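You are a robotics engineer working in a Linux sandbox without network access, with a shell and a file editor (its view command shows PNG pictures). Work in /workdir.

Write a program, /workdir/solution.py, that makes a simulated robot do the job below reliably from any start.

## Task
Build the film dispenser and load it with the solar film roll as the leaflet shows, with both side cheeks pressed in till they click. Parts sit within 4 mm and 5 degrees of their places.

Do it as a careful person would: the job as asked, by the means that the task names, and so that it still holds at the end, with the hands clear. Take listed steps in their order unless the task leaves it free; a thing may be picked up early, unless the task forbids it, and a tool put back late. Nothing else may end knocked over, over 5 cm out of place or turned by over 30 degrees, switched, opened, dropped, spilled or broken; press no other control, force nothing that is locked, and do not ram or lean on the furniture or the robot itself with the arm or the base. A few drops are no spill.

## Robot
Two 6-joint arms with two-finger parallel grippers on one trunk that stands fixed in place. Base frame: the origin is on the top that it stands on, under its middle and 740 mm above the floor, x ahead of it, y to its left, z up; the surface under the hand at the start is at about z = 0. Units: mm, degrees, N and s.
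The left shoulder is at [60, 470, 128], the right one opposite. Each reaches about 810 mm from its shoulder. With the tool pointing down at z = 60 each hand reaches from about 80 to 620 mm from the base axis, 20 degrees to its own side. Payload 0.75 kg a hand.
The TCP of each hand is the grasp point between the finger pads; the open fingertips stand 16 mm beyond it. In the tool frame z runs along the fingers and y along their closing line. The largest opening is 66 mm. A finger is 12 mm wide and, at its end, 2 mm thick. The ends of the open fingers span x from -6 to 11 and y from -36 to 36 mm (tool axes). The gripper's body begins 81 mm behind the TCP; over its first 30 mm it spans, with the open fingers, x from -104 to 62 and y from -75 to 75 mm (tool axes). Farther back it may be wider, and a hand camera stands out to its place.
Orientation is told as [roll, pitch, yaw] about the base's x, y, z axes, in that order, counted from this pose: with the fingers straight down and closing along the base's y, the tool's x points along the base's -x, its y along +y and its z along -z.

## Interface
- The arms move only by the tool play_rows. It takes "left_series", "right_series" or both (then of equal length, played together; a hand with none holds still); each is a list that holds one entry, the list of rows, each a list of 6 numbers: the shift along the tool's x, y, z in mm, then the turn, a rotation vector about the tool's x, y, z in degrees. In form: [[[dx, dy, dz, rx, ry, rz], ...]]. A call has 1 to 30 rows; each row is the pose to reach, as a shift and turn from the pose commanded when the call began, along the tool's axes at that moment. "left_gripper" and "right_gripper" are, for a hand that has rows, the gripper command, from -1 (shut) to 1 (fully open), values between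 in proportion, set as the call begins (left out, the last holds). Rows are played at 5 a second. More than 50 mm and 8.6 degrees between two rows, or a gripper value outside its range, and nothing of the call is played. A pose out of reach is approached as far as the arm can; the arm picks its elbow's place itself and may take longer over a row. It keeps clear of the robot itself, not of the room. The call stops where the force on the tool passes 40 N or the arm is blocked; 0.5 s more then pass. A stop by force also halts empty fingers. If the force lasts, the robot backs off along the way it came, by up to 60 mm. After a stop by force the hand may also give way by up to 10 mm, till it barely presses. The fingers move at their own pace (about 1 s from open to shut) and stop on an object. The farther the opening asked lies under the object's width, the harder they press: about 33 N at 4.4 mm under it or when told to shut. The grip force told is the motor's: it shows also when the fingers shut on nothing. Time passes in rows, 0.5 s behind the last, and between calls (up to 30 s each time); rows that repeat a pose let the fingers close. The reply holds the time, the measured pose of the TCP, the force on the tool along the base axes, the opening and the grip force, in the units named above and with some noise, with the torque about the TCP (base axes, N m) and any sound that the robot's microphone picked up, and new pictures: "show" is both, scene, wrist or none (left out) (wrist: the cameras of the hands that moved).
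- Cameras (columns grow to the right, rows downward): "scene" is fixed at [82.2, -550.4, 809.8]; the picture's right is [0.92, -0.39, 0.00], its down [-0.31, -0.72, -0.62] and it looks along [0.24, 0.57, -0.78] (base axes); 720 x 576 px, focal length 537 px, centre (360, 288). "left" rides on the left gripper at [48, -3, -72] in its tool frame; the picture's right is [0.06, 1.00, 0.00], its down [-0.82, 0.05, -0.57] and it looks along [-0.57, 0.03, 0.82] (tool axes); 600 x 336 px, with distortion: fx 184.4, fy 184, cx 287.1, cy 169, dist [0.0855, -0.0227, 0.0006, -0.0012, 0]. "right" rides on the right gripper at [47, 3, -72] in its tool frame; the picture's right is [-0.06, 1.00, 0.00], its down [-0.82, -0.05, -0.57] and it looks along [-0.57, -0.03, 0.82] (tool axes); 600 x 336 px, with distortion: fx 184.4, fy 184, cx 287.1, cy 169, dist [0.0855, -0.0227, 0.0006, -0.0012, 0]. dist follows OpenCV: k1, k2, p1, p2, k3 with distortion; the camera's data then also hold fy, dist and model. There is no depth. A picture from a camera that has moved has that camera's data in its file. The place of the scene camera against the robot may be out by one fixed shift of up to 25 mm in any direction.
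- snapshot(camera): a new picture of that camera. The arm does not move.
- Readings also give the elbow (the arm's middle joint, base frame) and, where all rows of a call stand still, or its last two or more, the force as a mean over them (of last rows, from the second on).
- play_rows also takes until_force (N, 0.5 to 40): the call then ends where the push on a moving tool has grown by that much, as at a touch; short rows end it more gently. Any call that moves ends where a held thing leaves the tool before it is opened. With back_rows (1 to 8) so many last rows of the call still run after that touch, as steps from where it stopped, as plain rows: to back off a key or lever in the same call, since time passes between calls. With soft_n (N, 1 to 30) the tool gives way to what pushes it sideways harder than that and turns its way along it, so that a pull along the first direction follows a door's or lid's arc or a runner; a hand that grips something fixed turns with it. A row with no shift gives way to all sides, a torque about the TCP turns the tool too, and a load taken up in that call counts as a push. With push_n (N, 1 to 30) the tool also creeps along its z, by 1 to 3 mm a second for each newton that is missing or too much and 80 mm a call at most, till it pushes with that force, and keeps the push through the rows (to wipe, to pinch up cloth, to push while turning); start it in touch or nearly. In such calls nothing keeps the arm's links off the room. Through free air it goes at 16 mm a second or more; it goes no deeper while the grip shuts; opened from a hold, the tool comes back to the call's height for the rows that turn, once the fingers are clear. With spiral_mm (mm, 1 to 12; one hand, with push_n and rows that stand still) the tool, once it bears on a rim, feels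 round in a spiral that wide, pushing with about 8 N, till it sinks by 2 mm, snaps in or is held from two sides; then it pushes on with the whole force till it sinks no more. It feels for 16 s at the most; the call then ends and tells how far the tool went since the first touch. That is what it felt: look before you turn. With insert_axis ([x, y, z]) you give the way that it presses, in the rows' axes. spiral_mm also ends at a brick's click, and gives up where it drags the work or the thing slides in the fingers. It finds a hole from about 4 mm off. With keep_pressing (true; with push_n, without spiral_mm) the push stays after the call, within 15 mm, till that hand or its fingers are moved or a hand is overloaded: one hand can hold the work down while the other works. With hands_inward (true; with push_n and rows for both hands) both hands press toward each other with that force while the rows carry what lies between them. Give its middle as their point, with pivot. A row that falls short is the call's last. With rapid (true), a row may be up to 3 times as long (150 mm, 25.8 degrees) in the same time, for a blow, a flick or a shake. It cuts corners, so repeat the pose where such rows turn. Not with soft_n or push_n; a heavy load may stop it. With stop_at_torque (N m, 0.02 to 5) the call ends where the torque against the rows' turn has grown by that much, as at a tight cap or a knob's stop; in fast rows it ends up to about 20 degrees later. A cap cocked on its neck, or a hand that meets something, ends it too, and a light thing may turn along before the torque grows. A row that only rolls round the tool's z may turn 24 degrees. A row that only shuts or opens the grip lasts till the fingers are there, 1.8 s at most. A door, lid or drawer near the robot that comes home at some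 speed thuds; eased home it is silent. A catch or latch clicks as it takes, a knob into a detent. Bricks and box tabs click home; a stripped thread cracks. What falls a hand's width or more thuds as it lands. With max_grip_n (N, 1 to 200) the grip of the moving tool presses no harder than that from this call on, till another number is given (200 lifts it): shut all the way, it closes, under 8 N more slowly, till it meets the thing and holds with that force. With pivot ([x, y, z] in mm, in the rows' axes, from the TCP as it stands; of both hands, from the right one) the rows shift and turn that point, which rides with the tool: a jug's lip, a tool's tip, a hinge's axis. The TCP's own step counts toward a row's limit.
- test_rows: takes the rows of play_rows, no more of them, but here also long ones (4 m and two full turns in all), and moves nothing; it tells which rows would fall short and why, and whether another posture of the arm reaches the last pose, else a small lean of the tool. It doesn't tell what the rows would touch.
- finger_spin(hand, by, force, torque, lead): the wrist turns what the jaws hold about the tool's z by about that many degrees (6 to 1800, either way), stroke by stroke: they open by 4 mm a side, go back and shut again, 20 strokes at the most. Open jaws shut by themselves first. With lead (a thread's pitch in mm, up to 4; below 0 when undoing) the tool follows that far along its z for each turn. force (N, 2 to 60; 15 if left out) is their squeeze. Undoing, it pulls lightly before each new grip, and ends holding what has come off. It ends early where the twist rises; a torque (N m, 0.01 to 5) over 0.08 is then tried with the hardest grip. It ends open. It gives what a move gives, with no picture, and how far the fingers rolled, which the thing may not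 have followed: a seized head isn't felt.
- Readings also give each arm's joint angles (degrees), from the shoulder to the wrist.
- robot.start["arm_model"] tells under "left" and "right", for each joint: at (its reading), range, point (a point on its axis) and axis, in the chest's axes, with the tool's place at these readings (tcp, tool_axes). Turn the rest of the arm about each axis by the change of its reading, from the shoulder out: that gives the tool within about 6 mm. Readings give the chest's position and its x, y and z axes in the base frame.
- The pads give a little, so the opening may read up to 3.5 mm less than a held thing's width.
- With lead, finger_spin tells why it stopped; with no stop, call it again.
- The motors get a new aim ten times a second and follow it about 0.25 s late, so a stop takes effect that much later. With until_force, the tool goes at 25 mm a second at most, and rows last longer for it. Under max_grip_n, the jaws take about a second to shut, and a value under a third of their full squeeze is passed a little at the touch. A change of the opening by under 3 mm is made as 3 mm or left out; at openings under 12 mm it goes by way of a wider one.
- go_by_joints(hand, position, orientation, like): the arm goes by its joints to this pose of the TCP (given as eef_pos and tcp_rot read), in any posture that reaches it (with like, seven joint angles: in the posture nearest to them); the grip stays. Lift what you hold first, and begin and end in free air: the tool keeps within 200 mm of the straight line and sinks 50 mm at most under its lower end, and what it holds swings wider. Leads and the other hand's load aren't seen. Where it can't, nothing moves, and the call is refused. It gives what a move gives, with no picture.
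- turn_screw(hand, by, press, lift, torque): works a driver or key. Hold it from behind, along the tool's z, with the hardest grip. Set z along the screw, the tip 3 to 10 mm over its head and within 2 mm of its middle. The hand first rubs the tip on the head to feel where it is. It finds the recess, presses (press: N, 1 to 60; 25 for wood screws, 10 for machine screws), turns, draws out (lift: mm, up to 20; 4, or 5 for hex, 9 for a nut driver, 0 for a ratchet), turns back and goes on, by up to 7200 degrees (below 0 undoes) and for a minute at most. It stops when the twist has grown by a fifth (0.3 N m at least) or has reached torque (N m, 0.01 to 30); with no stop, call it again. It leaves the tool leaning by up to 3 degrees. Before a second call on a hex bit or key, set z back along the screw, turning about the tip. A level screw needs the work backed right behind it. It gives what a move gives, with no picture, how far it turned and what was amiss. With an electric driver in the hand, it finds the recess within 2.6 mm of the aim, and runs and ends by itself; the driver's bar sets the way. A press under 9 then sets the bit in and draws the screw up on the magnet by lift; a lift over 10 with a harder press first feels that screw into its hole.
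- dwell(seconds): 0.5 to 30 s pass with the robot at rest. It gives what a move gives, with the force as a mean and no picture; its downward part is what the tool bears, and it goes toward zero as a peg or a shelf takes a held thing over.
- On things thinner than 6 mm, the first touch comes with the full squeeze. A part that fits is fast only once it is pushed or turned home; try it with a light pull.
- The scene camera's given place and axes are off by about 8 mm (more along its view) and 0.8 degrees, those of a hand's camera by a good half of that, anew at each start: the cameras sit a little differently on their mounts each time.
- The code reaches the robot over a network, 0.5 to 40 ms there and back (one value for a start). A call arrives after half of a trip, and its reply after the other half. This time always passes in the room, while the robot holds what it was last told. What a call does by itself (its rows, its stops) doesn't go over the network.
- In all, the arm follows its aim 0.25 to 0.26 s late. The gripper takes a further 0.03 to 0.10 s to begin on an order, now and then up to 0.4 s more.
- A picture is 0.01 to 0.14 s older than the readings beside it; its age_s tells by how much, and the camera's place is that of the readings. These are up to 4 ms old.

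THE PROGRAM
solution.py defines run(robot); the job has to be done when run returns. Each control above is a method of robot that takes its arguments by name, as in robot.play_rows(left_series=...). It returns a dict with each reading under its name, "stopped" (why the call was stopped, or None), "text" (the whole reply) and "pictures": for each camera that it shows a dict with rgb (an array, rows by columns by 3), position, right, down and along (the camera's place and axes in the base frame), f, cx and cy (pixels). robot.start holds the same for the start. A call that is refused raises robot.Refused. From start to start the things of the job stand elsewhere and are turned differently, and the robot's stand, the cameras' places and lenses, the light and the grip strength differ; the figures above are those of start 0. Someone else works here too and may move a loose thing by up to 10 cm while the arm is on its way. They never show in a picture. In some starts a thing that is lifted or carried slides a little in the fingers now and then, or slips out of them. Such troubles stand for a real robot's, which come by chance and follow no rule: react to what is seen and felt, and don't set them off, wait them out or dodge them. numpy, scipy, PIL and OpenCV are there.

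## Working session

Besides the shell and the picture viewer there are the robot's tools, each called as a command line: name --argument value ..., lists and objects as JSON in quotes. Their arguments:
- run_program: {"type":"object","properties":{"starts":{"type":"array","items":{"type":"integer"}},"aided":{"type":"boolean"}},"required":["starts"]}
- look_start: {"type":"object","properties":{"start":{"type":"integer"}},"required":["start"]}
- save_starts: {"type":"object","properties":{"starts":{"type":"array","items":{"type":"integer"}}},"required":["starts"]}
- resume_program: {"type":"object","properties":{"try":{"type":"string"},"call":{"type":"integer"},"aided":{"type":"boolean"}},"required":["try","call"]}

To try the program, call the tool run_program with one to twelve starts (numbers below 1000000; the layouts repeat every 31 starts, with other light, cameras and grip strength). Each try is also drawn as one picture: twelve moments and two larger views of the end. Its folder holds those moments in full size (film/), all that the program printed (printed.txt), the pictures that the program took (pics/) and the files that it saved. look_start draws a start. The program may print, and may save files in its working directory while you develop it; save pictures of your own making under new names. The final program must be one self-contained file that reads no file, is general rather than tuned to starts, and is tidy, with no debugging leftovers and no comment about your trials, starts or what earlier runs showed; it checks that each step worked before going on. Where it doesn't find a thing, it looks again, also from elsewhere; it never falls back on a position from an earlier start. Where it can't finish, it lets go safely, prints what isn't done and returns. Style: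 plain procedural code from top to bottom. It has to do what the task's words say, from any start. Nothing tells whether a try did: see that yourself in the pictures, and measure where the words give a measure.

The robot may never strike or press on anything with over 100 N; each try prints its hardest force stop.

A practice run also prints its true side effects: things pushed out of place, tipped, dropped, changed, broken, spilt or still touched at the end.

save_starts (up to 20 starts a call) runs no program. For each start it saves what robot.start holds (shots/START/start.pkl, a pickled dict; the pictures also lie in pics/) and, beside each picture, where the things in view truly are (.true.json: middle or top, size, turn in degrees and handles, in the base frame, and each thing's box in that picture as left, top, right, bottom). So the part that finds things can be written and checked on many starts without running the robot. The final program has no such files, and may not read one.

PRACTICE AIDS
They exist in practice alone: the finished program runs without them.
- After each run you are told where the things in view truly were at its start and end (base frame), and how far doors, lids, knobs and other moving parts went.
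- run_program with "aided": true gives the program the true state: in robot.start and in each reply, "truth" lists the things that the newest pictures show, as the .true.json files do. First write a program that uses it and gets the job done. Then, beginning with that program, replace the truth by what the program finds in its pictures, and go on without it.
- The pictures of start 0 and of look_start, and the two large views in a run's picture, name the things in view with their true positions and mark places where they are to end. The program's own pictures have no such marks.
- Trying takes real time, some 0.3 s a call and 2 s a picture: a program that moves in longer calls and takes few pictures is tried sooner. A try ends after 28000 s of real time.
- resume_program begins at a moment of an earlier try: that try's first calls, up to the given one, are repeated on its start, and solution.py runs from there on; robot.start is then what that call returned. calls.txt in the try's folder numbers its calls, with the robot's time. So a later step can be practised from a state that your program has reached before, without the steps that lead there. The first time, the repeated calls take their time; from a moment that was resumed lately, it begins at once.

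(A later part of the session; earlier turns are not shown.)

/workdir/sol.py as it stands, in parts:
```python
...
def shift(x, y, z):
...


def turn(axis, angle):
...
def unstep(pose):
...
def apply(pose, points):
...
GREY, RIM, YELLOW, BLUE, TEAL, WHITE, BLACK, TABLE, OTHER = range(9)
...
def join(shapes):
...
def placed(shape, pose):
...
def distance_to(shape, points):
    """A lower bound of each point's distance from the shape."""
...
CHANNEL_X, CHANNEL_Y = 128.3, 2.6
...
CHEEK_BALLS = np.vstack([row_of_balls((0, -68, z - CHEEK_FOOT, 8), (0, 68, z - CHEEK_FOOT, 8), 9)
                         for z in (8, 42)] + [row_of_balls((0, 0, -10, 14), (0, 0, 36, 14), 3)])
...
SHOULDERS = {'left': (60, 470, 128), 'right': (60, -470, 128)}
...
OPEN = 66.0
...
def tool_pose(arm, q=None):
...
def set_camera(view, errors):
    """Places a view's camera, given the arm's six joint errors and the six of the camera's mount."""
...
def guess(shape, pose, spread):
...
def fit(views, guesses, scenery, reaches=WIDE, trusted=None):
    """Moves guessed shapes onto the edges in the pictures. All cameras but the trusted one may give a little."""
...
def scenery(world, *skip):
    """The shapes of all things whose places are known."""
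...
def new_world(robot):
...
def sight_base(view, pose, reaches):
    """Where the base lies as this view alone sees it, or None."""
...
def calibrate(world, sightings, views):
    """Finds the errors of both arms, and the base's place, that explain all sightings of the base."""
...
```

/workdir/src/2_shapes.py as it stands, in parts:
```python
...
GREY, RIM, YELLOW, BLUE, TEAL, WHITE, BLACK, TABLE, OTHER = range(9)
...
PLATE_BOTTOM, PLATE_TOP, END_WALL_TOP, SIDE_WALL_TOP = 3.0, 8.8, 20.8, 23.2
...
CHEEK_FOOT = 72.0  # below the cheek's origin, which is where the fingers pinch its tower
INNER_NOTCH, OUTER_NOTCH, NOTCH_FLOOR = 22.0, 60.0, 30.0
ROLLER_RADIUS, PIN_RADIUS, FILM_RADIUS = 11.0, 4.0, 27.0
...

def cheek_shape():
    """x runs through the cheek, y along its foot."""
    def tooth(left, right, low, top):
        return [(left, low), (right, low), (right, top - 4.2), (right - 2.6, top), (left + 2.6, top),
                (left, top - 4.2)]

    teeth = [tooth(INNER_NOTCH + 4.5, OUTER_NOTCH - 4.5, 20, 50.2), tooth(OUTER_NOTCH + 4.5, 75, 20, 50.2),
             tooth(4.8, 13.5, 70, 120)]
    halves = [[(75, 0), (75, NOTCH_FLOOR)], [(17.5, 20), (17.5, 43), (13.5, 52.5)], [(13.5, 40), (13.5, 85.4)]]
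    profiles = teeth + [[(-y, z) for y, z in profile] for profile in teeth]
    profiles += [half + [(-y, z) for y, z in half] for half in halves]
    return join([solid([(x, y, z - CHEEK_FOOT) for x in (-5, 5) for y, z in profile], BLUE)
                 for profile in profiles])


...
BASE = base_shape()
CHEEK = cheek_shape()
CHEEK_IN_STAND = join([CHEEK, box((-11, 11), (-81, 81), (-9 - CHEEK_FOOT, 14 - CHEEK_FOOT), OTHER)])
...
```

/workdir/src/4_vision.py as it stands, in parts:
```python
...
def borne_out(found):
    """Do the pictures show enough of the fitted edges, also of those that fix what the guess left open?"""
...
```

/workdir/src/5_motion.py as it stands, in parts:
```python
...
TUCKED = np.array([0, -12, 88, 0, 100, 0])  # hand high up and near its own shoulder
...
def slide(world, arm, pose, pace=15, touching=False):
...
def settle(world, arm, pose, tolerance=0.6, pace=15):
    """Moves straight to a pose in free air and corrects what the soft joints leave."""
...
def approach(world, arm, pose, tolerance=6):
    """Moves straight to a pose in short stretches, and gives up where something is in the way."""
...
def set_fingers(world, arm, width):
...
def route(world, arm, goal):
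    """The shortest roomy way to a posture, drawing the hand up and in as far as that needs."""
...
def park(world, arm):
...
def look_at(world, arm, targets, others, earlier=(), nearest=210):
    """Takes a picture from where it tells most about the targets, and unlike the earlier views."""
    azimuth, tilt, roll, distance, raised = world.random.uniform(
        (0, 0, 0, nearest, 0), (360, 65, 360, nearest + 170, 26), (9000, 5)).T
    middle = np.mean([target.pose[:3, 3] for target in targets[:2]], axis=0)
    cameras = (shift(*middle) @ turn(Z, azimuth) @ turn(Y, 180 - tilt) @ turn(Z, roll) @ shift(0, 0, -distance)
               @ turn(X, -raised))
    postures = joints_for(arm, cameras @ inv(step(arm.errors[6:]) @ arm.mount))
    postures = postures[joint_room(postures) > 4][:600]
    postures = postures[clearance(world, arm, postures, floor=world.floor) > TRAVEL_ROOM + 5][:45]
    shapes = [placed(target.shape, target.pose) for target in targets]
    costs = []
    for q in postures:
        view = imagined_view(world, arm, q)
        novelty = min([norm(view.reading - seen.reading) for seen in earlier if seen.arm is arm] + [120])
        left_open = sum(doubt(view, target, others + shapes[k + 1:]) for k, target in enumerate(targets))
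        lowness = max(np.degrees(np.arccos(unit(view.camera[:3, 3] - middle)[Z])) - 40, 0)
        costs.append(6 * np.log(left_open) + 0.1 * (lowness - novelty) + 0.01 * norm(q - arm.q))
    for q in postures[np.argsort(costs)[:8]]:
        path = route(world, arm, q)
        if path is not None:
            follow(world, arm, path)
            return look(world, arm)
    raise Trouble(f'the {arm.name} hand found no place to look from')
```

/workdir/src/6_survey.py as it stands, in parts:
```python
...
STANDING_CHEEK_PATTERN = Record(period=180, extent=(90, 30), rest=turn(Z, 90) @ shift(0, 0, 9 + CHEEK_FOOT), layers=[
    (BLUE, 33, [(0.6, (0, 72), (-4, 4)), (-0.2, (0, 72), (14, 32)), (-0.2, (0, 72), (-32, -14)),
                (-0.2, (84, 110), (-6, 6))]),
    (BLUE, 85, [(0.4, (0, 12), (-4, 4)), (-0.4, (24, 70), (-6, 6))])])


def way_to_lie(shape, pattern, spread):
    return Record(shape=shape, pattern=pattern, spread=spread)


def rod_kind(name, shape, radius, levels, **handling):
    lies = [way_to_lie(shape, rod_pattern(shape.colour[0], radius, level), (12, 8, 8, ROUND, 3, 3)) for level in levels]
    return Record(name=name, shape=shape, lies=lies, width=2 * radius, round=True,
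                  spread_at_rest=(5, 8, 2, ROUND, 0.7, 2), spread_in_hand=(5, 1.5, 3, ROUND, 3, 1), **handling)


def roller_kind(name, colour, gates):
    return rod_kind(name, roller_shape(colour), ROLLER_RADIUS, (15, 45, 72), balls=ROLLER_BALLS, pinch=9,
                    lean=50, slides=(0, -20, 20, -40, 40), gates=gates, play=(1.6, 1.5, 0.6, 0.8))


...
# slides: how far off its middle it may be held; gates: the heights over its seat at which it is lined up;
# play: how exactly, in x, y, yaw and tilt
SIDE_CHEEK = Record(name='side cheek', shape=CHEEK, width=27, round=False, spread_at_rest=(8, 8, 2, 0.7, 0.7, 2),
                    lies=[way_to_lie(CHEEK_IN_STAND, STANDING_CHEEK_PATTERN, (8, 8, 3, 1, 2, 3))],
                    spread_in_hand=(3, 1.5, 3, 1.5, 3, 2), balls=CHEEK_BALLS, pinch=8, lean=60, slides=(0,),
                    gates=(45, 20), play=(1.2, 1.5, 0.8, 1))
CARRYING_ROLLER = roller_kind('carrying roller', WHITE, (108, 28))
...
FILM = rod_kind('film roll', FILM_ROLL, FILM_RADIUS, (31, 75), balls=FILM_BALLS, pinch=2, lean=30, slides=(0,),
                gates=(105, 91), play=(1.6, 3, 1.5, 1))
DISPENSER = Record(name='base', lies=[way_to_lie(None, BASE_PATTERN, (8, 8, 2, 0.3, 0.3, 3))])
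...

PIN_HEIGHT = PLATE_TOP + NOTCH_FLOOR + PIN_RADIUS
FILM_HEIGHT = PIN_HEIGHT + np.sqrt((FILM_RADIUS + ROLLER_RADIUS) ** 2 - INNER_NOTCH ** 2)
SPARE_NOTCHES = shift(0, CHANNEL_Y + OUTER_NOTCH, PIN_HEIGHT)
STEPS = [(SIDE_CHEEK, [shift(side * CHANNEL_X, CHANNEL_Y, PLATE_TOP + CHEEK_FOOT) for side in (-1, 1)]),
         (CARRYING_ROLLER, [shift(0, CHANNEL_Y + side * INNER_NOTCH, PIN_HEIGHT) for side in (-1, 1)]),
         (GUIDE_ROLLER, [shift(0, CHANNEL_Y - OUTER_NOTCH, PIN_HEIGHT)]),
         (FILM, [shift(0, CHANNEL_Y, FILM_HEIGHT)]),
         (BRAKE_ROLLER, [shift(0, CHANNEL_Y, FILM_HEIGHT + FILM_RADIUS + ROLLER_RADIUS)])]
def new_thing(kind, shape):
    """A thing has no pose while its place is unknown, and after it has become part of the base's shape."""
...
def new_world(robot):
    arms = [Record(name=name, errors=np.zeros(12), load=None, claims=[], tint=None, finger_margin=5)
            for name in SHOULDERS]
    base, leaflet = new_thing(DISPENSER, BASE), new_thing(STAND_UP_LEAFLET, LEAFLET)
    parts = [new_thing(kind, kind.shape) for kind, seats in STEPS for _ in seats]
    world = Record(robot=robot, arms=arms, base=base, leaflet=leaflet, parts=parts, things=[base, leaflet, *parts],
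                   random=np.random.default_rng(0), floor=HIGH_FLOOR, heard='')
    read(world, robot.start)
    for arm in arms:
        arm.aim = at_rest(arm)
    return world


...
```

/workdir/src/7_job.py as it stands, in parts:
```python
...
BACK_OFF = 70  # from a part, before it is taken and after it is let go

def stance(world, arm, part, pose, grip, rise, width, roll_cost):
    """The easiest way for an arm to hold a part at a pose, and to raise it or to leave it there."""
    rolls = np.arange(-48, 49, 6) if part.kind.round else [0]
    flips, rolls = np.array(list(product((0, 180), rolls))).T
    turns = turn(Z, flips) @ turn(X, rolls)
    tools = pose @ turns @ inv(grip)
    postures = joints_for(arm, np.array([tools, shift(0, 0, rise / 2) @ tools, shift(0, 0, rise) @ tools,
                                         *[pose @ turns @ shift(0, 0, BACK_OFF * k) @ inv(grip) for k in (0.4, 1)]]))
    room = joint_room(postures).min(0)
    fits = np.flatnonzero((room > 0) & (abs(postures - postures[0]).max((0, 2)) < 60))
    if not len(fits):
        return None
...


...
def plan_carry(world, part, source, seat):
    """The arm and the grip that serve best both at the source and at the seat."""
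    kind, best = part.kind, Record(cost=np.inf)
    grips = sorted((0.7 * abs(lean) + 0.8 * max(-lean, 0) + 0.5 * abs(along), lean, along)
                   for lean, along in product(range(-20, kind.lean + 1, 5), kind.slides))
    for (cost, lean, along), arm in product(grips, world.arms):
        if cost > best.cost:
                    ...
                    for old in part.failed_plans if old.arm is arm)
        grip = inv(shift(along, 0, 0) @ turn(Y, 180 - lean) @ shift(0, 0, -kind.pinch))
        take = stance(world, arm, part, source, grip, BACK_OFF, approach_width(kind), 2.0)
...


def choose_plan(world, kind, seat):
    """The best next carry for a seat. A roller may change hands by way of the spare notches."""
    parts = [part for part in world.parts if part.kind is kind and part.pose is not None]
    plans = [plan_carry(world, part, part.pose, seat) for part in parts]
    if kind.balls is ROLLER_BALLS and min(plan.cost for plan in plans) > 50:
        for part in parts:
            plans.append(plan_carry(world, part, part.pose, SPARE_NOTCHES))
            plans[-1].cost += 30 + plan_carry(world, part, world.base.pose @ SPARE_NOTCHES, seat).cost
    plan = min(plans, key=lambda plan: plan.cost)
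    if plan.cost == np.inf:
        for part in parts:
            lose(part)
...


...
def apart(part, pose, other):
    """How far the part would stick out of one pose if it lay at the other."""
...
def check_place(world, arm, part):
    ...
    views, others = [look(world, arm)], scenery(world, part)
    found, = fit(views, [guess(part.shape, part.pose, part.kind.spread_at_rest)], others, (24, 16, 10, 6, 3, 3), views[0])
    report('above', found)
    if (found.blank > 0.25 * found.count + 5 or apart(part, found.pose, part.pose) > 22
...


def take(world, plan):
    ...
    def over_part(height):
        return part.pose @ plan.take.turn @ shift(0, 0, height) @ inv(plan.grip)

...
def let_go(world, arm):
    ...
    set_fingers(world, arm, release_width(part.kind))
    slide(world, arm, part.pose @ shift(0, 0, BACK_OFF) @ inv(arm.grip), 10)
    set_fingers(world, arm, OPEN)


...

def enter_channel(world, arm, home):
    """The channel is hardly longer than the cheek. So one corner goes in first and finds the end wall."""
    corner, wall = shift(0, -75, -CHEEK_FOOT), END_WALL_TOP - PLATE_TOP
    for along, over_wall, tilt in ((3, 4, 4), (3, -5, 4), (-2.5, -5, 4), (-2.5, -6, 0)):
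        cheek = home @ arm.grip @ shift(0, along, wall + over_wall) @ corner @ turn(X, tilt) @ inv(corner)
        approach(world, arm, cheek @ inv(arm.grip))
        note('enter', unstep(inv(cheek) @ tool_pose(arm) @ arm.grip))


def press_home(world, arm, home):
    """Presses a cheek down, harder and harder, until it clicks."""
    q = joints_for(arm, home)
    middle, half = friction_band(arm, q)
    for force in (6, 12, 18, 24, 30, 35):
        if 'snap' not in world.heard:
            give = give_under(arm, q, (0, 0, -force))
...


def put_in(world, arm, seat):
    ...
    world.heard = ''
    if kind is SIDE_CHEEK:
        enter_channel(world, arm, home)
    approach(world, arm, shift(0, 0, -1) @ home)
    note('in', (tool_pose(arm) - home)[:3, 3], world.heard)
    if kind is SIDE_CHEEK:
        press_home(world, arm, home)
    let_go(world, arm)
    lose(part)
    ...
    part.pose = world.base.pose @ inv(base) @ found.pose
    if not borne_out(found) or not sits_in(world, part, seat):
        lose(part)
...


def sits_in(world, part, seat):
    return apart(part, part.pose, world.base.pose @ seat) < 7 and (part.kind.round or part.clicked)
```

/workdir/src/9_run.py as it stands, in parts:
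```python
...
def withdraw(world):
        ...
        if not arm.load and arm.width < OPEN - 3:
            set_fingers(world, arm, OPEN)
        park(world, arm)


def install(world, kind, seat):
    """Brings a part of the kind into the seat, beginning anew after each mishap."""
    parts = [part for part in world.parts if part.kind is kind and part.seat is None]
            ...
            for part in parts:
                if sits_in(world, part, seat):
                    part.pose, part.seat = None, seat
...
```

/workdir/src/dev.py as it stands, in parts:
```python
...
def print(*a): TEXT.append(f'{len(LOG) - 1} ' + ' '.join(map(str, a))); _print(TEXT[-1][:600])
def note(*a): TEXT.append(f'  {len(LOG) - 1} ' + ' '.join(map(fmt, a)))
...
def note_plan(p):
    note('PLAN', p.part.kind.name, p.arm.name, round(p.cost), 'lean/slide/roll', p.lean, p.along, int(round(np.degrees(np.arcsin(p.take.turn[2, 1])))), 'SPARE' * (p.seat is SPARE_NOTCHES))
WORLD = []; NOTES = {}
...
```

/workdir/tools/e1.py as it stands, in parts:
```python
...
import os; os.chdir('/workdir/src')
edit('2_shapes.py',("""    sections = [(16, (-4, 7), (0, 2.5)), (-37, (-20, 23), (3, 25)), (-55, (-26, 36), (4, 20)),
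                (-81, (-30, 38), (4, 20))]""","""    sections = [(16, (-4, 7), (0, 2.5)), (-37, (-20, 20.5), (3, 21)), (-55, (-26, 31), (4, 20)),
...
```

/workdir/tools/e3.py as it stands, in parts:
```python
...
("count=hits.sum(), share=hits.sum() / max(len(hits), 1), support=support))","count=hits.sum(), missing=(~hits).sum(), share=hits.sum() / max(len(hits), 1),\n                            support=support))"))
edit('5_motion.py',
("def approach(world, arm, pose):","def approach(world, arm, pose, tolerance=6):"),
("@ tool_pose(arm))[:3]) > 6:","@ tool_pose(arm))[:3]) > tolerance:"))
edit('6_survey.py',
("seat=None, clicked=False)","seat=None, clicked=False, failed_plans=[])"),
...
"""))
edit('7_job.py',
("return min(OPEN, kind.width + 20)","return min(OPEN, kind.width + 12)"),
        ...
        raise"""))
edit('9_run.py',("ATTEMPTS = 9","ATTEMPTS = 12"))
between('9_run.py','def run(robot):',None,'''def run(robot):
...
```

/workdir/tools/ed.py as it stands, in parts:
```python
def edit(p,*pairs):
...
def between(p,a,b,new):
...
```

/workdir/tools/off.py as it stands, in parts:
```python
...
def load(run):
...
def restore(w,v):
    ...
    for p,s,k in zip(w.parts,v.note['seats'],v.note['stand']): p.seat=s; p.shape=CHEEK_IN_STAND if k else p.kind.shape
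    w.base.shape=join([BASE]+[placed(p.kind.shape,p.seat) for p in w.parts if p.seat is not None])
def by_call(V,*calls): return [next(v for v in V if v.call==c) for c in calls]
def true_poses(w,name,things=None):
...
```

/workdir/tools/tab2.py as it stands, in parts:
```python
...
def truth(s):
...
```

```bash
cd /workdir/tools && cat ed.py cases.py t9.py en.py | head -120; ls ../runs | tail -40
```

```text
def edit(p,*pairs):
    p='/workdir/src/'+p; s=open(p).read()
    for a,b in pairs:
        assert s.count(a)==1,(p,a,s.count(a))
        s=s.replace(a,b)
    open(p,'w').write(s)
def between(p,a,b,new):
    p='/workdir/src/'+p; s=open(p).read(); i=s.index(a); j=s.index(b,i) if b else len(s)
    open(p,'w').write(s[:i]+new+s[j:])
from off import *
KINDS={k.name:k for k,_ in STEPS}
def cases(*what,f='set'):
    S=[c for c in pickle.load(open(f'/workdir/view/{f}.pkl','rb')) if c.what in what]
    for c in S: c.kind=KINDS[c.name]; c.shape=CHEEK_IN_STAND if getattr(c,'stand',0) else c.kind.shape
    return S
def ready(c):
    for v in c.views:
        v.image=cv2.GaussianBlur(v.rgb.astype('f4'),(0,0),.7); v.colours=relative_colours(v.image,v.arm.tint)
    if c.what!='check': c.base_shape=join([BASE]+[placed(KINDS[n].shape,s) for n,s in c.seats])
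    return c
def done(c):
    for v in c.views: v.image=v.colours=None
from cases import *
from multiprocessing import Pool
OFF=[(0,0,0),(-70,0,0),(-35,0,0),(-18,0,0),(18,0,0),(35,0,0),(70,0,0),(4,-8,10)]
def job(i):
    c=ready(S[i]); out=[]; w=Record(random=np.random.default_rng(i))
    tb=c.true_base@turn(Z,unstep(inv(c.true_base)@c.base)[5]); p=c.pose@shift(unstep(inv(c.pose)@c.base@inv(tb)@c.true)[0],0,0)
    for d in OFF:
        f,g=firm_fit(w,c.views,[guess(c.shape,p@shift(d[0],0,d[1])@turn(Y,d[2]),c.kind.spread_in_hand),guess(c.base_shape,c.base,BASE_SPREAD)],c.scen)
        tb=c.true_base@turn(Z,unstep(inv(c.true_base)@g.pose)[5]); e=(inv(g.pose)@f.pose)[:3,3]-(inv(tb)@c.true)[:3,3]
        out.append(np.r_[borne_out(f),f.count,f.share,f.support,e])
    done(c); return c.tag,c.name,np.array(out)
S=cases('held')[::int(sys.argv[1])]
with Pool(2) as P: R=P.map(job,range(len(S)),2)
A=np.array([r[2] for r in R]); N=np.array([r[1] for r in R]); ok=norm(A[...,4:],axis=-1)<5; b=A[...,0]>0
for name in list(KINDS)[1:]:
    k=N==name; print(name[:5],k.sum(),'ok',(ok&b)[k].mean(0),'silent wrong',(~ok&b)[k].mean(0),'err',np.percentile(abs(A[k,0,4:]),[50,90,100],axis=0).ravel())
print([(R[i][0],R[i][1][:3],A[i,0].round(1)) for i in np.flatnonzero(~(ok&b)[:,0])])
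pickle.dump(R,open('/workdir/view/prof.pkl','wb'))
# en.py RUN lo hi : per call, believed foot of the held cheek in the base frame (relative to the channel), and the true centre
from off import *
from ih import true_of
w,V=load(sys.argv[1]); tb=None
for i in range(int(sys.argv[2]),int(sys.argv[3])+1):
    v=[v for v in V if v.call<=i+6][-1]; v=[u for u in V if u.call<=i][-1]; restore(w,v); n,kw,r,_=w.log[i]; read(w,r)
    k=[k for k in (0,1) if v.note['loads'][k]][0]; a=w.arms[k]; p=w.parts[v.note['loads'][k][0]]; P=tool_pose(a)@v.note['loads'][k][1]; p.pose=P
    tb=true_poses(w,'base')[0]; tb=tb@turn(Z,unstep(inv(tb)@w.base.pose)[5]); t=true_of(Record(truth=r.get('truth')),p)
    C=apply(inv(w.base.pose)@P,np.array([[0,-75,-72],[0,75,-72.]])); sx=np.sign(C[0,0]); o=(sx*CHANNEL_X,CHANNEL_Y,PLATE_TOP)
    s=[x for x in kw if 'series' in x][0]
    print(i,s[0],len(kw[s][0]),'corners',(C-o).round(1).ravel(),'true mid',t and ((inv(tb)@[*t['centre'],1])[:3]-o-(0,0,60)).round(1),t and t['tilt'],'F',np.round(r[a.name+'_wrist_force']))
008_start1
009_start0
009_start1
009_start23
010_start12
011_start12
012_start12
013_start12
013_start15
013_start2
013_start30
014_start0
014_start12
014_start2
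014_start30
014_start5
014_start9
015_start0
015_start1
015_start10
015_start11
015_start3
015_start30
015_start4
015_start5
015_start6
015_start7
015_start8
015_start9
016_start13
016_start14
016_start16
016_start17
016_start18
016_start19
016_start2
016_start20
016_start22
016_start3
017_start0
```

```bash
cd /workdir/tools && cat > t13.py <<'E'
# calibration with and without the long rims
from off import *
from multiprocessing import Pool
import sol
_outline=sol.outline; MODE=[0]
def outline2(view,shape,pose,scenery,gap=4):
    e=_outline(view,shape,pose,scenery,gap); rim=e.colour==RIM
    if not rim.any() or not MODE[0]: return e
    keep=~rim|(abs(e.points[:,1]-CHANNEL_Y)>75)
    return Record(**{k:v[keep] for k,v in vars(e).items()})
sol.outline=outline2
def job(run):
    w,V=load(run); S=[v for v in V if v.note and 'survey' in v.note['where']]; first=[v for v in V if v.note and 'survey' not in v.note['where']][0]
    E=[a.errors.copy() for a in w.arms]; out=[]
    for MODE[0] in (0,1):
        restore(w,first)
        for a,e in zip(w.arms,E): a.errors=e.copy()
        for v in S: set_camera(v,v.arm.errors)
        s=list(filter(None,[sight_base(v,w.base.pose,(12,8,6,4,3)) for v in S]))
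        m=calibrate(w,s,S); tb=true_poses(w,'base')[0]; errs=[]
        for p in w.parts:
            if p.pose is None: continue
            f,=fit(S,[guess(p.shape,p.pose,p.kind.lies[0].spread)],scenery(w,p))
            T=true_poses(w,{'side cheek':'cheek','film roll':'film'}.get(p.kind.name,'roller'))
            errs.append(min(norm((f.pose-t)[:3,3]) for t in T))
        out.append(np.r_[len(s),np.median(m),m.max(),norm((w.base.pose-tb)[:2,3]),np.mean(errs),np.max(errs)])
    return run,np.array(out)
runs=sorted(r.split('/')[-1] for r in glob.glob('/workdir/runs/016_*'))
with Pool(2) as P:
    for r,o in P.imap(job,runs): print(r,o.ravel())
E
time ./py t13.py
```

```text
016_start13 [19.    0.94  1.94  4.65  4.98  6.07 18.    0.87  1.33  4.79  4.97  5.97]
016_start14 [20.    0.97  1.94  1.91  2.31  3.47 19.    0.8   1.3   2.15  2.43  3.1 ]
016_start16 [22.    1.12  3.46  7.24  6.75  9.09 18.    0.79  2.74  8.64  7.63 10.43]
016_start17 [22.    1.55  2.72  2.22  3.79  5.13 18.    1.05  2.38  3.24  5.35  7.21]
016_start18 [22.    1.21  2.05  4.14  6.06  9.2  19.    1.01  1.61  3.74  5.59  8.93]
016_start19 [21.    1.32  2.64  1.57  1.97  2.92 19.    1.35  2.29  1.33  2.1   3.  ]
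016_start2 [22.    1.5   3.22  3.73  3.57  4.37 21.    1.22  2.13  3.28  3.32  4.1 ]
016_start20 [21.    1.6   4.28  4.94  5.64  6.84 17.    1.21  2.41  6.24  6.18  7.84]
016_start22 [20.    1.25  2.5   3.22  3.05  4.71 17.    1.    1.24  3.25  3.25  4.93]
016_start3 [18.    0.95  2.11  6.14  7.34  8.73 18.    0.82  1.33  5.76  7.13  8.61]
real	1m33.752s
user	2m56.621s
sys	0m3.288s
```

```bash
cd /workdir && for r in runs/016_*; do echo $r; grep -E "enter|While" $r/notes.txt | head -20 | awk '{printf "%s | ", $0} END {print ""}' | sed 's/  */ /g; s/enter//g' | cut -c1-700; done
```

```text
runs/016_start13
 90  -1.4 0.9 4.1 -0.1 0.0 0.1 | 91  -0.2 -0.3 2.8 -0.1 -0.0 -0.1 | 92  0.2 1.8 2.6 0.1 -0.0 -0.1 | 93  -0.1 1.7 3.0 -0.1 -0.1 0.0 | 135  -0.2 0.4 0.2 -0.0 -0.1 -0.2 | 137  -0.2 2.8 4.9 0.8 0.5 -0.3 | 138  0.9 2.6 4.8 0.9 0.2 -0.5 | 140 While fitting the side cheek: something is in the way of the right hand. | 161  -0.3 1.4 0.8 0.1 0.1 -0.3 | 162  -0.4 -0.4 1.2 0.1 0.0 -0.1 | 163  0.0 1.6 1.3 0.6 0.1 -0.2 | 164  -0.1 1.0 2.3 0.4 0.1 -0.0 | 280 While fitting the guide roller: the left hand was stopped: stopped in row 8 (left hand): the held thing left the tool; the commanded pose is now the measured one. | 308 While fitting the guide roller: the right hand found no place to look from. | 
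runs/016_start14
 101  0.1 -1.9 1.5 -0.2 -0.0 -0.1 | 102  -0.3 0.1 0.3 -0.1 0.1 -0.1 | 103  0.2 2.3 1.0 0.1 0.0 -0.1 | 104  -0.3 2.0 -1.4 0.3 0.2 -0.0 | 129 While fitting the side cheek: the right hand was stopped: stopped in row 10 (right hand): the held thing left the tool; the commanded pose is now the measured one. | 171  -0.5 -0.3 1.8 -0.3 0.0 0.3 | 172  -0.8 0.5 1.2 -0.1 0.0 0.2 | 173  -0.7 2.4 0.6 0.1 0.1 0.4 | 174  -0.3 2.2 0.3 0.0 -0.1 0.2 | 392 While fitting the brake roller: the left hand was stopped: stopped in row 7 (left hand): the held thing left the tool; the commanded pose is now the measured one. | 
runs/016_start16
 90  -0.3 0.1 4.5 -0.3 -0.1 0.1 | 91  -0.3 0.5 4.2 -0.2 -0.1 -0.1 | 93 While fitting the side cheek: something is in the way of the right hand. | 116  -1.2 -0.8 1.9 -0.2 -0.2 -0.1 | 117  0.0 -0.9 -1.4 -0.0 0.1 0.0 | 118  0.6 2.0 2.3 0.1 -0.1 0.0 | 119  0.3 1.8 -2.8 0.2 0.2 -0.1 | 168  -1.3 0.3 -2.3 -0.2 0.1 0.2 | 169  0.2 3.4 3.0 0.6 0.6 -0.2 | 170  0.5 2.4 3.2 0.7 0.4 0.0 | 172 While fitting the side cheek: something is in the way of the right hand. | 193  -1.7 -0.6 -1.5 -0.0 0.1 0.1 | 194  -0.7 -0.5 0.4 0.1 -0.1 0.1 | 195  -0.0 2.2 0.6 0.4 -0.0 -0.3 | 196  -0.4 1.6 1.2 0.6 0.0 -0.0 | 338 While fitting the film roll: something is in the way of the right hand. | 357 While fitting the film ro
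runs/016_start17
 89  1.0 -0.0 -1.7 -0.1 0.1 0.3 | 90  0.0 1.7 0.6 0.3 -0.1 0.0 | 91  -0.2 2.5 -2.6 -0.1 0.1 0.5 | 92  -0.1 1.9 2.0 0.2 -0.1 0.3 | 138  0.6 0.7 0.6 -0.1 0.0 -0.2 | 139  0.1 0.3 1.4 -0.3 0.0 -0.3 | 140  -0.9 2.2 0.1 0.2 -0.1 -0.1 | 141  -1.0 1.6 -1.5 0.5 -0.1 -0.1 | 
runs/016_start18
 99  1.2 -1.5 -3.7 -0.1 0.2 0.0 | 100  -0.0 -1.1 -2.3 -0.0 0.2 0.1 | 101  -0.2 2.0 -2.5 0.3 0.0 0.2 | 102  -0.6 2.1 0.9 0.2 -0.0 0.1 | 153  -1.4 -0.4 0.5 -0.1 0.3 -0.0 | 154  -0.1 -0.8 -0.9 -0.3 0.2 0.2 | 155  -1.0 2.4 -1.8 0.5 -0.1 0.1 | 156  -0.6 1.5 -3.0 0.8 0.1 0.0 | 272 While fitting the guide roller: the left hand was stopped: stopped in row 9 (left hand): the held thing left the tool; the commanded pose is now the measured one. | 
runs/016_start19
 104  -2.7 -2.4 -0.9 -0.2 0.5 -0.1 | 105  -2.2 0.7 4.6 0.2 -0.2 -0.1 | 107 While fitting the side cheek: something is in the way of the right hand. | 129  0.1 -0.8 1.0 -0.1 -0.1 0.1 | 130  -0.9 0.3 2.3 0.1 -0.3 0.2 | 131  -1.1 2.4 1.5 0.0 -0.3 0.3 | 132  -1.0 1.2 3.3 0.1 -0.3 0.1 | 175  -1.0 0.8 0.0 0.0 0.1 -0.0 | 176  -0.1 -0.5 -0.5 -0.2 -0.1 0.2 | 177  -0.5 2.4 -1.0 0.0 0.0 0.1 | 178  -0.3 1.3 0.4 0.4 0.0 0.1 | 350 While fitting the guide roller: the right hand has no clear way. | 
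runs/016_start2
 85  0.5 -1.0 -1.2 -0.2 -0.2 0.0 | 86  0.3 1.4 0.4 -0.1 -0.1 -0.1 | 87  -0.4 2.5 -1.8 -0.1 -0.1 0.0 | 88  -0.5 1.5 5.0 0.3 -0.3 0.0 | 123  1.5 0.6 -0.2 0.1 -0.1 -0.2 | 125 While fitting the side cheek: something is in the way of the right hand. | 144  0.5 -0.2 -0.3 -0.1 0.0 -0.1 | 145  0.2 -0.1 0.3 0.0 0.1 -0.1 | 146  -1.0 1.5 0.1 0.1 -0.1 0.3 | 147  -0.7 0.8 0.7 0.3 0.1 -0.1 | 290 While fitting the guide roller: the right hand has no clear way. | 
runs/016_start20
 91  -0.0 -0.9 -2.7 0.1 0.2 0.2 | 92  0.4 -1.2 -1.0 -0.0 0.1 -0.2 | 93  0.8 1.7 -3.4 0.3 0.4 -0.1 | 94  0.7 1.2 -3.7 0.3 0.2 0.0 | 135  -0.2 1.2 0.4 -0.1 0.2 -0.0 | 136  0.3 0.7 0.9 0.0 -0.1 -0.1 | 137  1.0 2.5 1.3 0.2 0.3 -0.3 | 138  0.3 1.9 2.3 0.4 0.1 -0.0 | 
runs/016_start22
85 While fitting the side cheek: the side cheek cannot be made out in the hand. | 103 While fitting the side cheek: the side cheek cannot be made out in the hand. | 115 While fitting the side cheek: the side cheek cannot be made out in the hand. | 138  0.3 -0.1 1.0 -0.1 -0.0 -0.2 | 140  -3.2 0.9 4.9 -0.3 0.7 -0.4 | 142 While fitting the side cheek: something is in the way of the right hand. | 171  -0.4 0.8 0.3 0.0 -0.2 0.1 | 173 While fitting the side cheek: something is in the way of the right hand. | 202  -2.5 0.3 1.0 -0.1 0.3 -0.1 | 204 While fitting the side cheek: something is in the way of the right hand. | 233  1.0 -0.3 -0.7 -0.1 -0.4 -0.0 | 235  -1.7 0.1 5.3 -0.5 0.6 0.3 | 237 While 
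runs/016_start3
 90  1.3 -1.8 1.9 -0.1 -0.5 -0.1 | 91  -0.5 -2.7 -2.1 -0.2 -0.1 -0.2 | 92  0.2 2.1 1.5 0.3 -0.1 0.1 | 93  0.5 2.1 -1.3 0.2 -0.0 0.1 | 136  -1.5 -0.0 0.1 -0.1 0.3 0.2 | 137  -0.3 -0.8 -0.0 -0.1 0.2 0.0 | 138  0.5 2.0 -0.8 0.2 0.2 0.1 | 139  0.3 1.7 -0.3 0.3 -0.0 0.1 | 331 While fitting the brake roller: the right hand has no clear way. | 331 While fitting the brake roller: the right hand has no clear way. | 331 While fitting the brake roller: the right hand has no clear way. | 331 While fitting the brake roller: the right hand has no clear way. | 331 While fitting the brake roller: the right hand has no clear way. | 331 While fitting the brake roller: the right hand has no clear way. | 331 Wh
```

```bash
cd /workdir && for r in runs/016_start1[3478]; do grep -E " in |press" $r/notes.txt | head -8 | sed 's/  */ /g'; done; ./tools/py tools/tab2.py 2>/dev/null | head -5; cat tools/plan.py | head -40
```

```text
 94 in -0.1 -0.9 2.0 
 95 press 6 -0.7 0.5 1.7 -0.1 0.0 -0.0 
 96 press 12 -0.3 -0.2 0.7 -0.2 0.0 -0.0 heard: snap
140 While fitting the side cheek: something is in the way of the right hand.
 165 in -0.7 -0.2 1.5 
 166 press 6 -0.1 -0.3 1.3 0.3 0.0 -0.1 
 167 press 12 0.1 -0.3 0.4 0.2 0.1 -0.1 heard: snap
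 214 in 0.2 -0.5 0.9 
 105 in 0.3 0.8 1.9 
 106 press 6 0.6 0.6 1.7 -0.7 -0.1 0.0 
 107 press 12 0.2 0.5 0.4 -0.9 0.3 0.3 heard: snap
129 While fitting the side cheek: the right hand was stopped: stopped in row 10 (right hand): the held thing left the tool; the commanded pose is now the measured one.
 175 in 0.3 0.5 1.8 
 176 press 6 0.4 -0.2 1.7 -0.2 -0.0 0.1 
 177 press 12 -0.1 0.1 0.9 -0.2 -0.0 0.1 heard: snap
 231 in 0.1 1.2 1.9 
 93 in 0.2 0.3 1.9 
 94 press 6 0.1 0.3 1.6 0.2 0.1 0.0 
 95 press 12 -0.0 -0.0 0.3 0.6 0.6 -0.0 heard: snap
 142 in 0.1 -0.1 1.7 
 143 press 6 -0.1 0.1 1.5 -0.4 0.1 0.1 
 144 press 12 0.1 0.2 0.5 -0.2 0.1 0.2 heard: snap
 186 in 0.7 -0.3 0.8 
 241 in 0.7 -1.0 0.6 
 103 in -0.0 0.1 3.7 
 104 press 6 0.4 -0.9 1.8 0.5 0.8 0.0 
 105 press 12 -0.7 -0.2 0.6 1.3 1.7 -0.1 heard: snap
 157 in 0.7 0.0 2.0 
 158 press 6 -0.7 0.0 1.9 -0.1 0.2 0.1 
 159 press 12 -0.3 0.6 0.9 0.1 0.1 0.1 heard: snap
 204 in 0.4 -0.5 -0.2 
 252 in 0.8 -0.1 0.4 
from off import *
for s in (map(int,sys.argv[1:]) if sys.argv[1:] else range(31)):
    w=new_world(Record(start=pickle.load(open(f'/workdir/shots/{s}/start.pkl','rb')))); w.truth=truth(s); t=time.time()
    for a in w.arms: a.q=TUCKED*1.
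    w.base.pose=true_poses(w,'base')[0]; w.leaflet.pose=true_poses(w,'leaflet')[0]; used={}
    for p in w.parts:
        k=used[p.kind.name]=used.get(p.kind.name,-1)+1; p.pose=true_poses(w,p.kind.name)[k]
    out=[]
    for kind,seats in STEPS:
      sh=SHOULDERS['right' if kind is SIDE_CHEEK else 'left']
      for seat in sorted(seats,key=lambda seat:-norm((w.base.pose@seat)[:3,3]-sh)):
        for _ in range(3):
            try:
                pl=choose_plan(w,kind,seat); p=pl.part; n=(pl.lean,pl.along,pl.take.turn,pl.take.turn)
                ro=lambda m:int(round(np.degrees(np.arcsin(m[2,1]))))
                out.append(f'{pl.arm.name[0]}{pl.cost:.0f}'+(f'({n[0]},{n[1]},{ro(n[2])},{ro(n[3])})' if pl.cost>25 or kind is FILM else '')+'>'*(pl.seat is SPARE_NOTCHES))
                if pl.seat is not SPARE_NOTCHES: break
                p.pose=w.base.pose@SPARE_NOTCHES
            except Trouble: out.append('NONE'); p=next(p for p in w.parts if p.kind is kind and p.seat is None); break
        p.pose=None; p.seat=seat; w.base.shape=join([w.base.shape,placed(kind.shape,seat)])
    print(s,*out,f'{time.time()-t:.0f}s')
```

```bash
cd /workdir/tools && cat > /tmp/e.py <<'E'
from ed import *
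edit('2_shapes.py',
('''def cheek_shape():''','''def without_long_rims(shape):
    """The look of a channel's long rims changes with what hangs over them, so then they are no guide."""
    keep = (shape.colour[shape.owner] != RIM) | (norm(shape.edges[:, 1] - shape.edges[:, 0], axis=1) < 100)
    return Record(**{**vars(shape), 'edges': shape.edges[keep], 'owner': shape.owner[keep]})


def cheek_shape():'''))
edit('5_motion.py',('postures[np.argsort(costs)[:8]]','postures[np.argsort(costs)[:20]]'))
edit('6_survey.py',
('''    (BLUE, 85, [(0.4, (0, 12), (-4, 4)), (-0.4, (24, 70), (-6, 6))])])

''','''    (BLUE, 85, [(0.4, (0, 12), (-4, 4)), (-0.4, (24, 70), (-6, 6))])])


def lying_cheek_pattern(height):
    return Record(period=360, extent=(40, 40), rest=shift(0, 0, height) @ turn(Z, -90) @ turn(Y, -90), layers=[
        (BLUE, height + 3, [(0.6, (0, 72), (-70, -42)), (0.4, (0, 12), (-40, 44)), (-0.4, (24, 72), (-12, 48)),
                            (-0.3, (0, 72), (-100, -82)), (-0.3, (84, 104), (-72, -22))])])

'''),
('''def rod_kind(name''','''PIN_HEIGHT = PLATE_TOP + NOTCH_FLOOR + PIN_RADIUS
FILM_HEIGHT = PIN_HEIGHT + np.sqrt((FILM_RADIUS + ROLLER_RADIUS) ** 2 - INNER_NOTCH ** 2)
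SPARE_NOTCHES = [shift(0, CHANNEL_Y + OUTER_NOTCH, PIN_HEIGHT)]
SPARE_SPOTS = [shift(0, 0, PLATE_TOP + CHEEK_FOOT) @ turn(Z, yaw) for yaw in range(0, 180, 15)]


def rod_kind(name'''),
('''gates=gates, play=(1.6, 1.5, 0.6, 0.8))''','''gates=gates, play=(1.6, 1.5, 0.6, 0.8),
                    spares=SPARE_NOTCHES, detour=30)'''),
('''# play: how exactly, in x, y, yaw and tilt
''','''# play: how exactly, in x, y, yaw and tilt; spares: where on the base it may be set down for a new grip;
# detour: what that costs a plan
'''),
('''                    lies=[way_to_lie(CHEEK_IN_STAND, STANDING_CHEEK_PATTERN, (8, 8, 3, 1, 2, 3))],
''','''                    lies=[way_to_lie(CHEEK_IN_STAND, STANDING_CHEEK_PATTERN, (8, 8, 3, 1, 2, 3)),
                          *[way_to_lie(CHEEK, lying_cheek_pattern(level), (12, 8, 8, 5, 10, 10)) for level in (8, 25, 50)]],
'''),
('''gates=(45, 20), play=(1.2, 1.5, 0.8, 1))''','''gates=(45, 20), play=(1.2, 1.5, 0.8, 1), spares=SPARE_SPOTS, detour=300)'''),
('''gates=(105, 91), play=(1.6, 3, 1.5, 1))''','''gates=(105, 91), play=(1.6, 3, 1.5, 1), spares=[], detour=0)'''),
('''PIN_HEIGHT = PLATE_TOP + NOTCH_FLOOR + PIN_RADIUS
FILM_HEIGHT = PIN_HEIGHT + np.sqrt((FILM_RADIUS + ROLLER_RADIUS) ** 2 - INNER_NOTCH ** 2)
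SPARE_NOTCHES = shift(0, CHANNEL_Y + OUTER_NOTCH, PIN_HEIGHT)
STEPS''','STEPS'),
('new_thing(DISPENSER, BASE)','new_thing(DISPENSER, without_long_rims(BASE))'))
edit('7_job.py',
('''def stance(world''','''def toppled(kind, pose):
    return not kind.round and pose[Z, Z] < 0.75


def is_spare(kind, seat):
    return any(seat is spare for spare in kind.spares)


def backed_off(kind, pose, distance):
    """A rod is approached along the z of its frame, which may be rolled; a cheek straight from above."""
    return pose @ shift(0, 0, distance) if kind.round else shift(0, 0, distance) @ pose


def stance(world'''),
('''*[pose @ turns @ shift(0, 0, BACK_OFF * k) @ inv(grip) for k in (0.4, 1)]]))''',
 '''*[backed_off(part.kind, pose @ turns, BACK_OFF * k) @ inv(grip)
                                           for k in (0.4, 1)]]))'''),
('''    grips = sorted((0.7 * abs(lean) + 0.8 * max(-lean, 0) + 0.5 * abs(along), lean, along)
                   for lean, along in product(range(-20, kind.lean + 1, 5), kind.slides))
''','''    pinch, grips = kind.pinch, [(0.7 * abs(lean) + 0.8 * max(-lean, 0) + 0.5 * abs(along), lean, along)
                                for lean, along in product(range(-20, kind.lean + 1, 5), kind.slides)]
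    if toppled(kind, source):  # the fingertips alone can hold it, and not firmly enough for pressing it in
        pinch, grips = 12, [(abs(lean - 72), lean, 0) for lean in range(55, 91, 5) if is_spare(kind, seat)]
'''),
('product(grips, world.arms)','product(sorted(grips), world.arms)'),
('shift(0, 0, -kind.pinch))','shift(0, 0, -pinch))'),
('return part.pose @ plan.take.turn @ shift(0, 0, height) @ inv(plan.grip)','return backed_off(kind, part.pose @ plan.take.turn, height) @ inv(plan.grip)'),
('slide(world, arm, part.pose @ shift(0, 0, BACK_OFF) @ inv(arm.grip), 10)','slide(world, arm, backed_off(part.kind, part.pose, BACK_OFF) @ inv(arm.grip), 10)'),
('''    found, = fit(views, [guess(part.shape, part.pose, part.kind.spread_at_rest)], others, (24, 16, 10, 6, 3, 3), views[0])
''','''    spread = (2, 8, 8, 2, 1.5, 1.5) if toppled(part.kind, part.pose) else part.kind.spread_at_rest
    found, = fit(views, [guess(part.shape, part.pose, spread)], others, (24, 16, 10, 6, 3, 3), views[0])
'''),
('''    if kind is SIDE_CHEEK:
        enter_channel(world, arm, home)
    approach(world, arm, shift(0, 0, -1) @ home)
    note('in', (tool_pose(arm) - home)[:3, 3], world.heard)
    if kind is SIDE_CHEEK:
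        press_home(world, arm, home)
''','''    if kind.round or is_spare(kind, seat):
        approach(world, arm, shift(0, 0, -1 if kind.round else -3) @ home)
        note('in', (tool_pose(arm) - home)[:3, 3], world.heard)
    else:
        enter_channel(world, arm, home)
        press_home(world, arm, home)
'''),
('''    if not borne_out(found) or not sits_in(world, part, seat):''','''    if not borne_out(found) or not sits_in(world, part, seat):'''),
('''    return apart(part, part.pose, world.base.pose @ seat) < 7 and (part.kind.round or part.clicked)''',
 '''    return apart(part, part.pose, world.base.pose @ seat) < 7'''))
between('7_job.py','def choose_plan','    plan = min(plans','''def choose_plan(world, kind, seat):
    """The best next carry for a seat. A part that is toppled or lies on the base goes first."""
    parts = [part for part in world.parts if part.kind is kind and part.pose is not None]
    parts = [part for part in parts
             if toppled(kind, part.pose) or norm((part.pose - world.base.pose)[:2, 3]) < 150] or parts
    plans = [plan_carry(world, part, part.pose, seat) for part in parts]
    if min(plan.cost for plan in plans) > kind.detour + 20:
        for part, spare in product(parts, kind.spares):
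            plans.append(plan_carry(world, part, part.pose, spare))
            plans[-1].cost += kind.detour + plan_carry(world, part, world.base.pose @ spare, seat).cost
''')
between('7_job.py','def enter_channel','def press_home','''def enter_channel(world, arm, home):
    """The channel is hardly longer than the cheek. So one corner goes in first and finds the end wall."""
    def tool_for(along, over_wall, tilt):
        corner = shift(0, -75, -CHEEK_FOOT)
        cheek = shift(0, along, END_WALL_TOP - PLATE_TOP + over_wall) @ corner @ turn(X, tilt) @ inv(corner)
        return home @ arm.grip @ cheek @ inv(arm.grip)

    settle(world, arm, tool_for(3, 6, 4), 0.7, 6)
    note('enter', unstep(inv(tool_for(3, 6, 4) @ arm.grip) @ tool_pose(arm) @ arm.grip))
    for pose in tool_for(3, -7, 4), tool_for(-2.5, -7, 4), tool_for(-2.5, -7, 0), shift(0, 0, -1) @ home:
        approach(world, arm, pose)
        note('enter', unstep(inv(pose @ arm.grip) @ tool_pose(arm) @ arm.grip))


''')
edit('9_run.py',
('''            set_fingers(world, arm, OPEN)
        park(world, arm)
''','''            set_fingers(world, arm, OPEN)
        if route(world, arm, TUCKED) is not None:  # else the other hand has to go first
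            park(world, arm)
    for arm in world.arms:
        park(world, arm)
'''),
('if sits_in(world, part, seat):','if sits_in(world, part, seat) and (kind.round or part.clicked):'))
edit('dev.py',("'SPARE' * (p.seat is SPARE_NOTCHES)","'SPARE' * is_spare(p.part.kind, p.seat)"))
E
cp /tmp/e.py e_.py && ./py e_.py && cd .. && ./build.sh && sed -i 's/c.base_shape=join(\[BASE\]/c.base_shape=join([without_long_rims(BASE)]/' tools/cases.py && sed -i 's/w.base.shape=join(\[BASE\]/w.base.shape=join([without_long_rims(BASE)]/' tools/off.py && sed -i 's/pl.seat is SPARE_NOTCHES/is_spare(kind,pl.seat)/; s/pl.seat is not SPARE_NOTCHES/not is_spare(kind,pl.seat)/; s/w.base.pose@SPARE_NOTCHES/w.base.pose@pl.seat/' tools/plan.py && cd tools && time ./py t10.py 1 && time ./py t9.py 3
```

```text
210 ['0'] ok [0.99] silent wrong [0.01] x err [0.45 1.08 1.46] shares [0.69 0.79 0.88 0.73 0.77 0.84] cpu 1.32
5_8:93 held 0 [   1.      0.78    0.77   -2.12   -1.      0.81 -129.81]
5_8:112 seated 0 [   1.      0.94    0.78   -2.25   -0.75    1.19 -129.35]
6_18:142 held 0 [  1.     0.8    0.92   0.47   3.15   0.32 129.  ]
Still running in the background as job /tmp/bash_jobs.1000/085b2cf60198 (pid 6639).
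real	2m28.963s
user	4m49.763s
sys	0m2.139s
```

```bash
tail -12 /tmp/bash_jobs.1000/085b2cf60198/stdout; cat /tmp/bash_jobs.1000/085b2cf60198/stderr; cd /workdir/tools; cat > t14.py <<'E'
# planner for toppled cheeks at random places
from off import *
from multiprocessing import Pool
def job(s):
    w=new_world(Record(start=pickle.load(open(f'/workdir/shots/{s}/start.pkl','rb')))); w.truth=truth(s); t=time.time(); rng=np.random.default_rng(s)
    for a in w.arms: a.q=TUCKED*1.
    w.base.pose=true_poses(w,'base')[0]; w.leaflet.pose=true_poses(w,'leaflet')[0]; used={}
    for p in w.parts:
        k=used[p.kind.name]=used.get(p.kind.name,-1)+1; p.pose=true_poses(w,p.kind.name)[k]
    out=[]; seats=sorted(STEPS[0][1],key=lambda seat:-norm((w.base.pose@seat)[:3,3]-SHOULDERS['right']))
    for k,seat in enumerate(seats):
        p=w.parts[k]; home=p.pose
        for _ in range(4):
            while 1:
                u=rng.uniform(0,1)**2; c=home[:2,3]*(1-u)+u*w.base.pose[:2,3]+rng.normal(0,40,2)
                p.pose=shift(*c,5)@turn(Z,rng.uniform(0,360))@turn(Y,-90)
                b=apply(p.pose,CHEEK_BALLS[:,:3]); sc=scenery(w,p)
                if min(distance_to(x,b).min() for x in sc)>8: break
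                p.pose=shift(0,0,9)@p.pose; b=apply(p.pose,CHEEK_BALLS[:,:3])
                if min(distance_to(x,b).min() for x in sc)>4: break
            try: pl=choose_plan(w,SIDE_CHEEK,seat); out.append(f'{pl.arm.name[0]}{pl.cost-300:.0f}/{pl.lean}')
            except Trouble: out.append(f'NONE{c.round()}')
        p.pose=None; p.seat=seat; w.base.shape=join([w.base.shape,placed(CHEEK,seat)])
    return s,out,round(time.time()-t)
with Pool(2) as P:
    for s,o,t in P.imap(job,range(0,31,2)): print(s,*o,t,'s')
E
time ./py t14.py
```

```text
210 ['0'] ok [0.99] silent wrong [0.01] x err [0.45 1.08 1.46] shares [0.69 0.79 0.88 0.73 0.77 0.84] cpu 1.32
5_8:93 held 0 [   1.      0.78    0.77   -2.12   -1.      0.81 -129.81]
5_8:112 seated 0 [   1.      0.94    0.78   -2.25   -0.75    1.19 -129.35]
6_18:142 held 0 [  1.     0.8    0.92   0.47   3.15   0.32 129.  ]
carry 35 ok [0.97 0.89 0.97 0.94 0.89 0.89 0.91 0.97] silent wrong [0.03 0.11 0.03 0.06 0.09 0.09 0.06 0.03] err [ 0.7   0.63  0.56  1.73  1.78  1.41 12.13  2.13  1.85]
guide 18 ok [1.   0.89 1.   0.94 0.94 0.94 0.94 1.  ] silent wrong [0.   0.06 0.   0.06 0.06 0.06 0.   0.  ] err [0.86 0.61 0.38 1.76 1.3  1.21 1.99 1.54 1.76]
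film  22 ok [0.91 0.73 0.59 0.64 0.91 0.86 0.5  0.73] silent wrong [0.09 0.23 0.36 0.36 0.09 0.14 0.41 0.27] err [0.61 0.91 0.82 1.66 2.66 3.11 3.27 6.38 5.76]
brake 22 ok [1.   1.   1.   1.   1.   0.82 0.91 1.  ] silent wrong [0.   0.   0.   0.   0.   0.14 0.09 0.  ] err [0.71 0.64 0.62 1.5  1.46 2.09 1.75 2.36 2.34]
[('5_5:460', 'fil', array([ 1. , 49. ,  0.7,  0.7,  1.7, -6.4,  5.8])), ('5_5:575', 'fil', array([ 1. , 57. ,  0.9,  0.7, -0.2,  2.7, -4.8])), ('5_9:166', 'car', array([  1. ,  97. ,   0.8,   0.3, -12.1,  -0. ,  -0.2]))]

real	2m28.963s
user	4m49.763s
sys	0m2.139s

real	9m37.753s
user	18m56.794s
sys	0m1.866s
0 r2/70 r33/75 r3/75 r18/80 r2/70 r2/70 NONE[ 406. -336.] r2/70 1 s
2 NONE[ 426. -324.] r28/70 r16/70 r59/70 r2/70 r2/70 r3/75 r2/70 1 s
4 r48/75 NONE[ 460. -342.] NONE[ 388. -195.] r17/70 r33/75 r2/70 r33/75 r2/70 2 s
6 NONE[ 514. -355.] r54/75 r54/75 r54/75 r2/70 r22/90 r38/85 r2/70 2 s
8 r6/70 NONE[ 395. -281.] NONE[ 462. -291.] r39/70 r2/70 r2/70 r2/70 r2/70 1 s
10 NONE[ 310. -165.] r66/90 NONE[ 414. -317.] r2/70 r2/70 r2/70 r2/70 NONE[ 285. -177.] 1 s
12 r60/65 r40/75 NONE[ 411. -227.] r9/70 r2/70 r2/70 r2/70 r36/80 1 s
14 r2/70 r35/75 r21/90 r2/70 r2/70 r33/75 r2/70 r2/70 1 s
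16 r70/65 r12/70 r44/75 r44/75 r2/70 r2/70 r2/70 r2/70 2 s
18 NONE[ 387. -250.] r50/75 NONE[ 535. -294.] l50/75 r3/75 NONE[ 453. -420.] NONE[329. -82.] r2/70 2 s
20 NONE[ 440. -370.] r37/75 r6/70 r6/70 r2/70 r2/70 r2/70 r2/70 1 s
22 r8/70 NONE[ 377. -356.] r2/70 r33/75 r33/75 r2/70 r3/75 r2/70 1 s
24 r44/75 r44/75 r12/70 r44/75 r2/70 r2/70 r2/70 r20/70 2 s
26 r16/70 r60/70 r16/70 r47/75 r35/75 r35/75 r56/90 r2/70 2 s
28 r44/75 r44/75 r44/75 NONE[ 373. -355.] r2/70 r2/70 r2/70 r33/75 2 s
30 l67/65 NONE[ 461. -143.] NONE[462. -39.] r52/70 r17/75 r16/70 r16/70 r16/70 2 s
real	0m14.035s
user	0m26.262s
sys	0m0.125s
```

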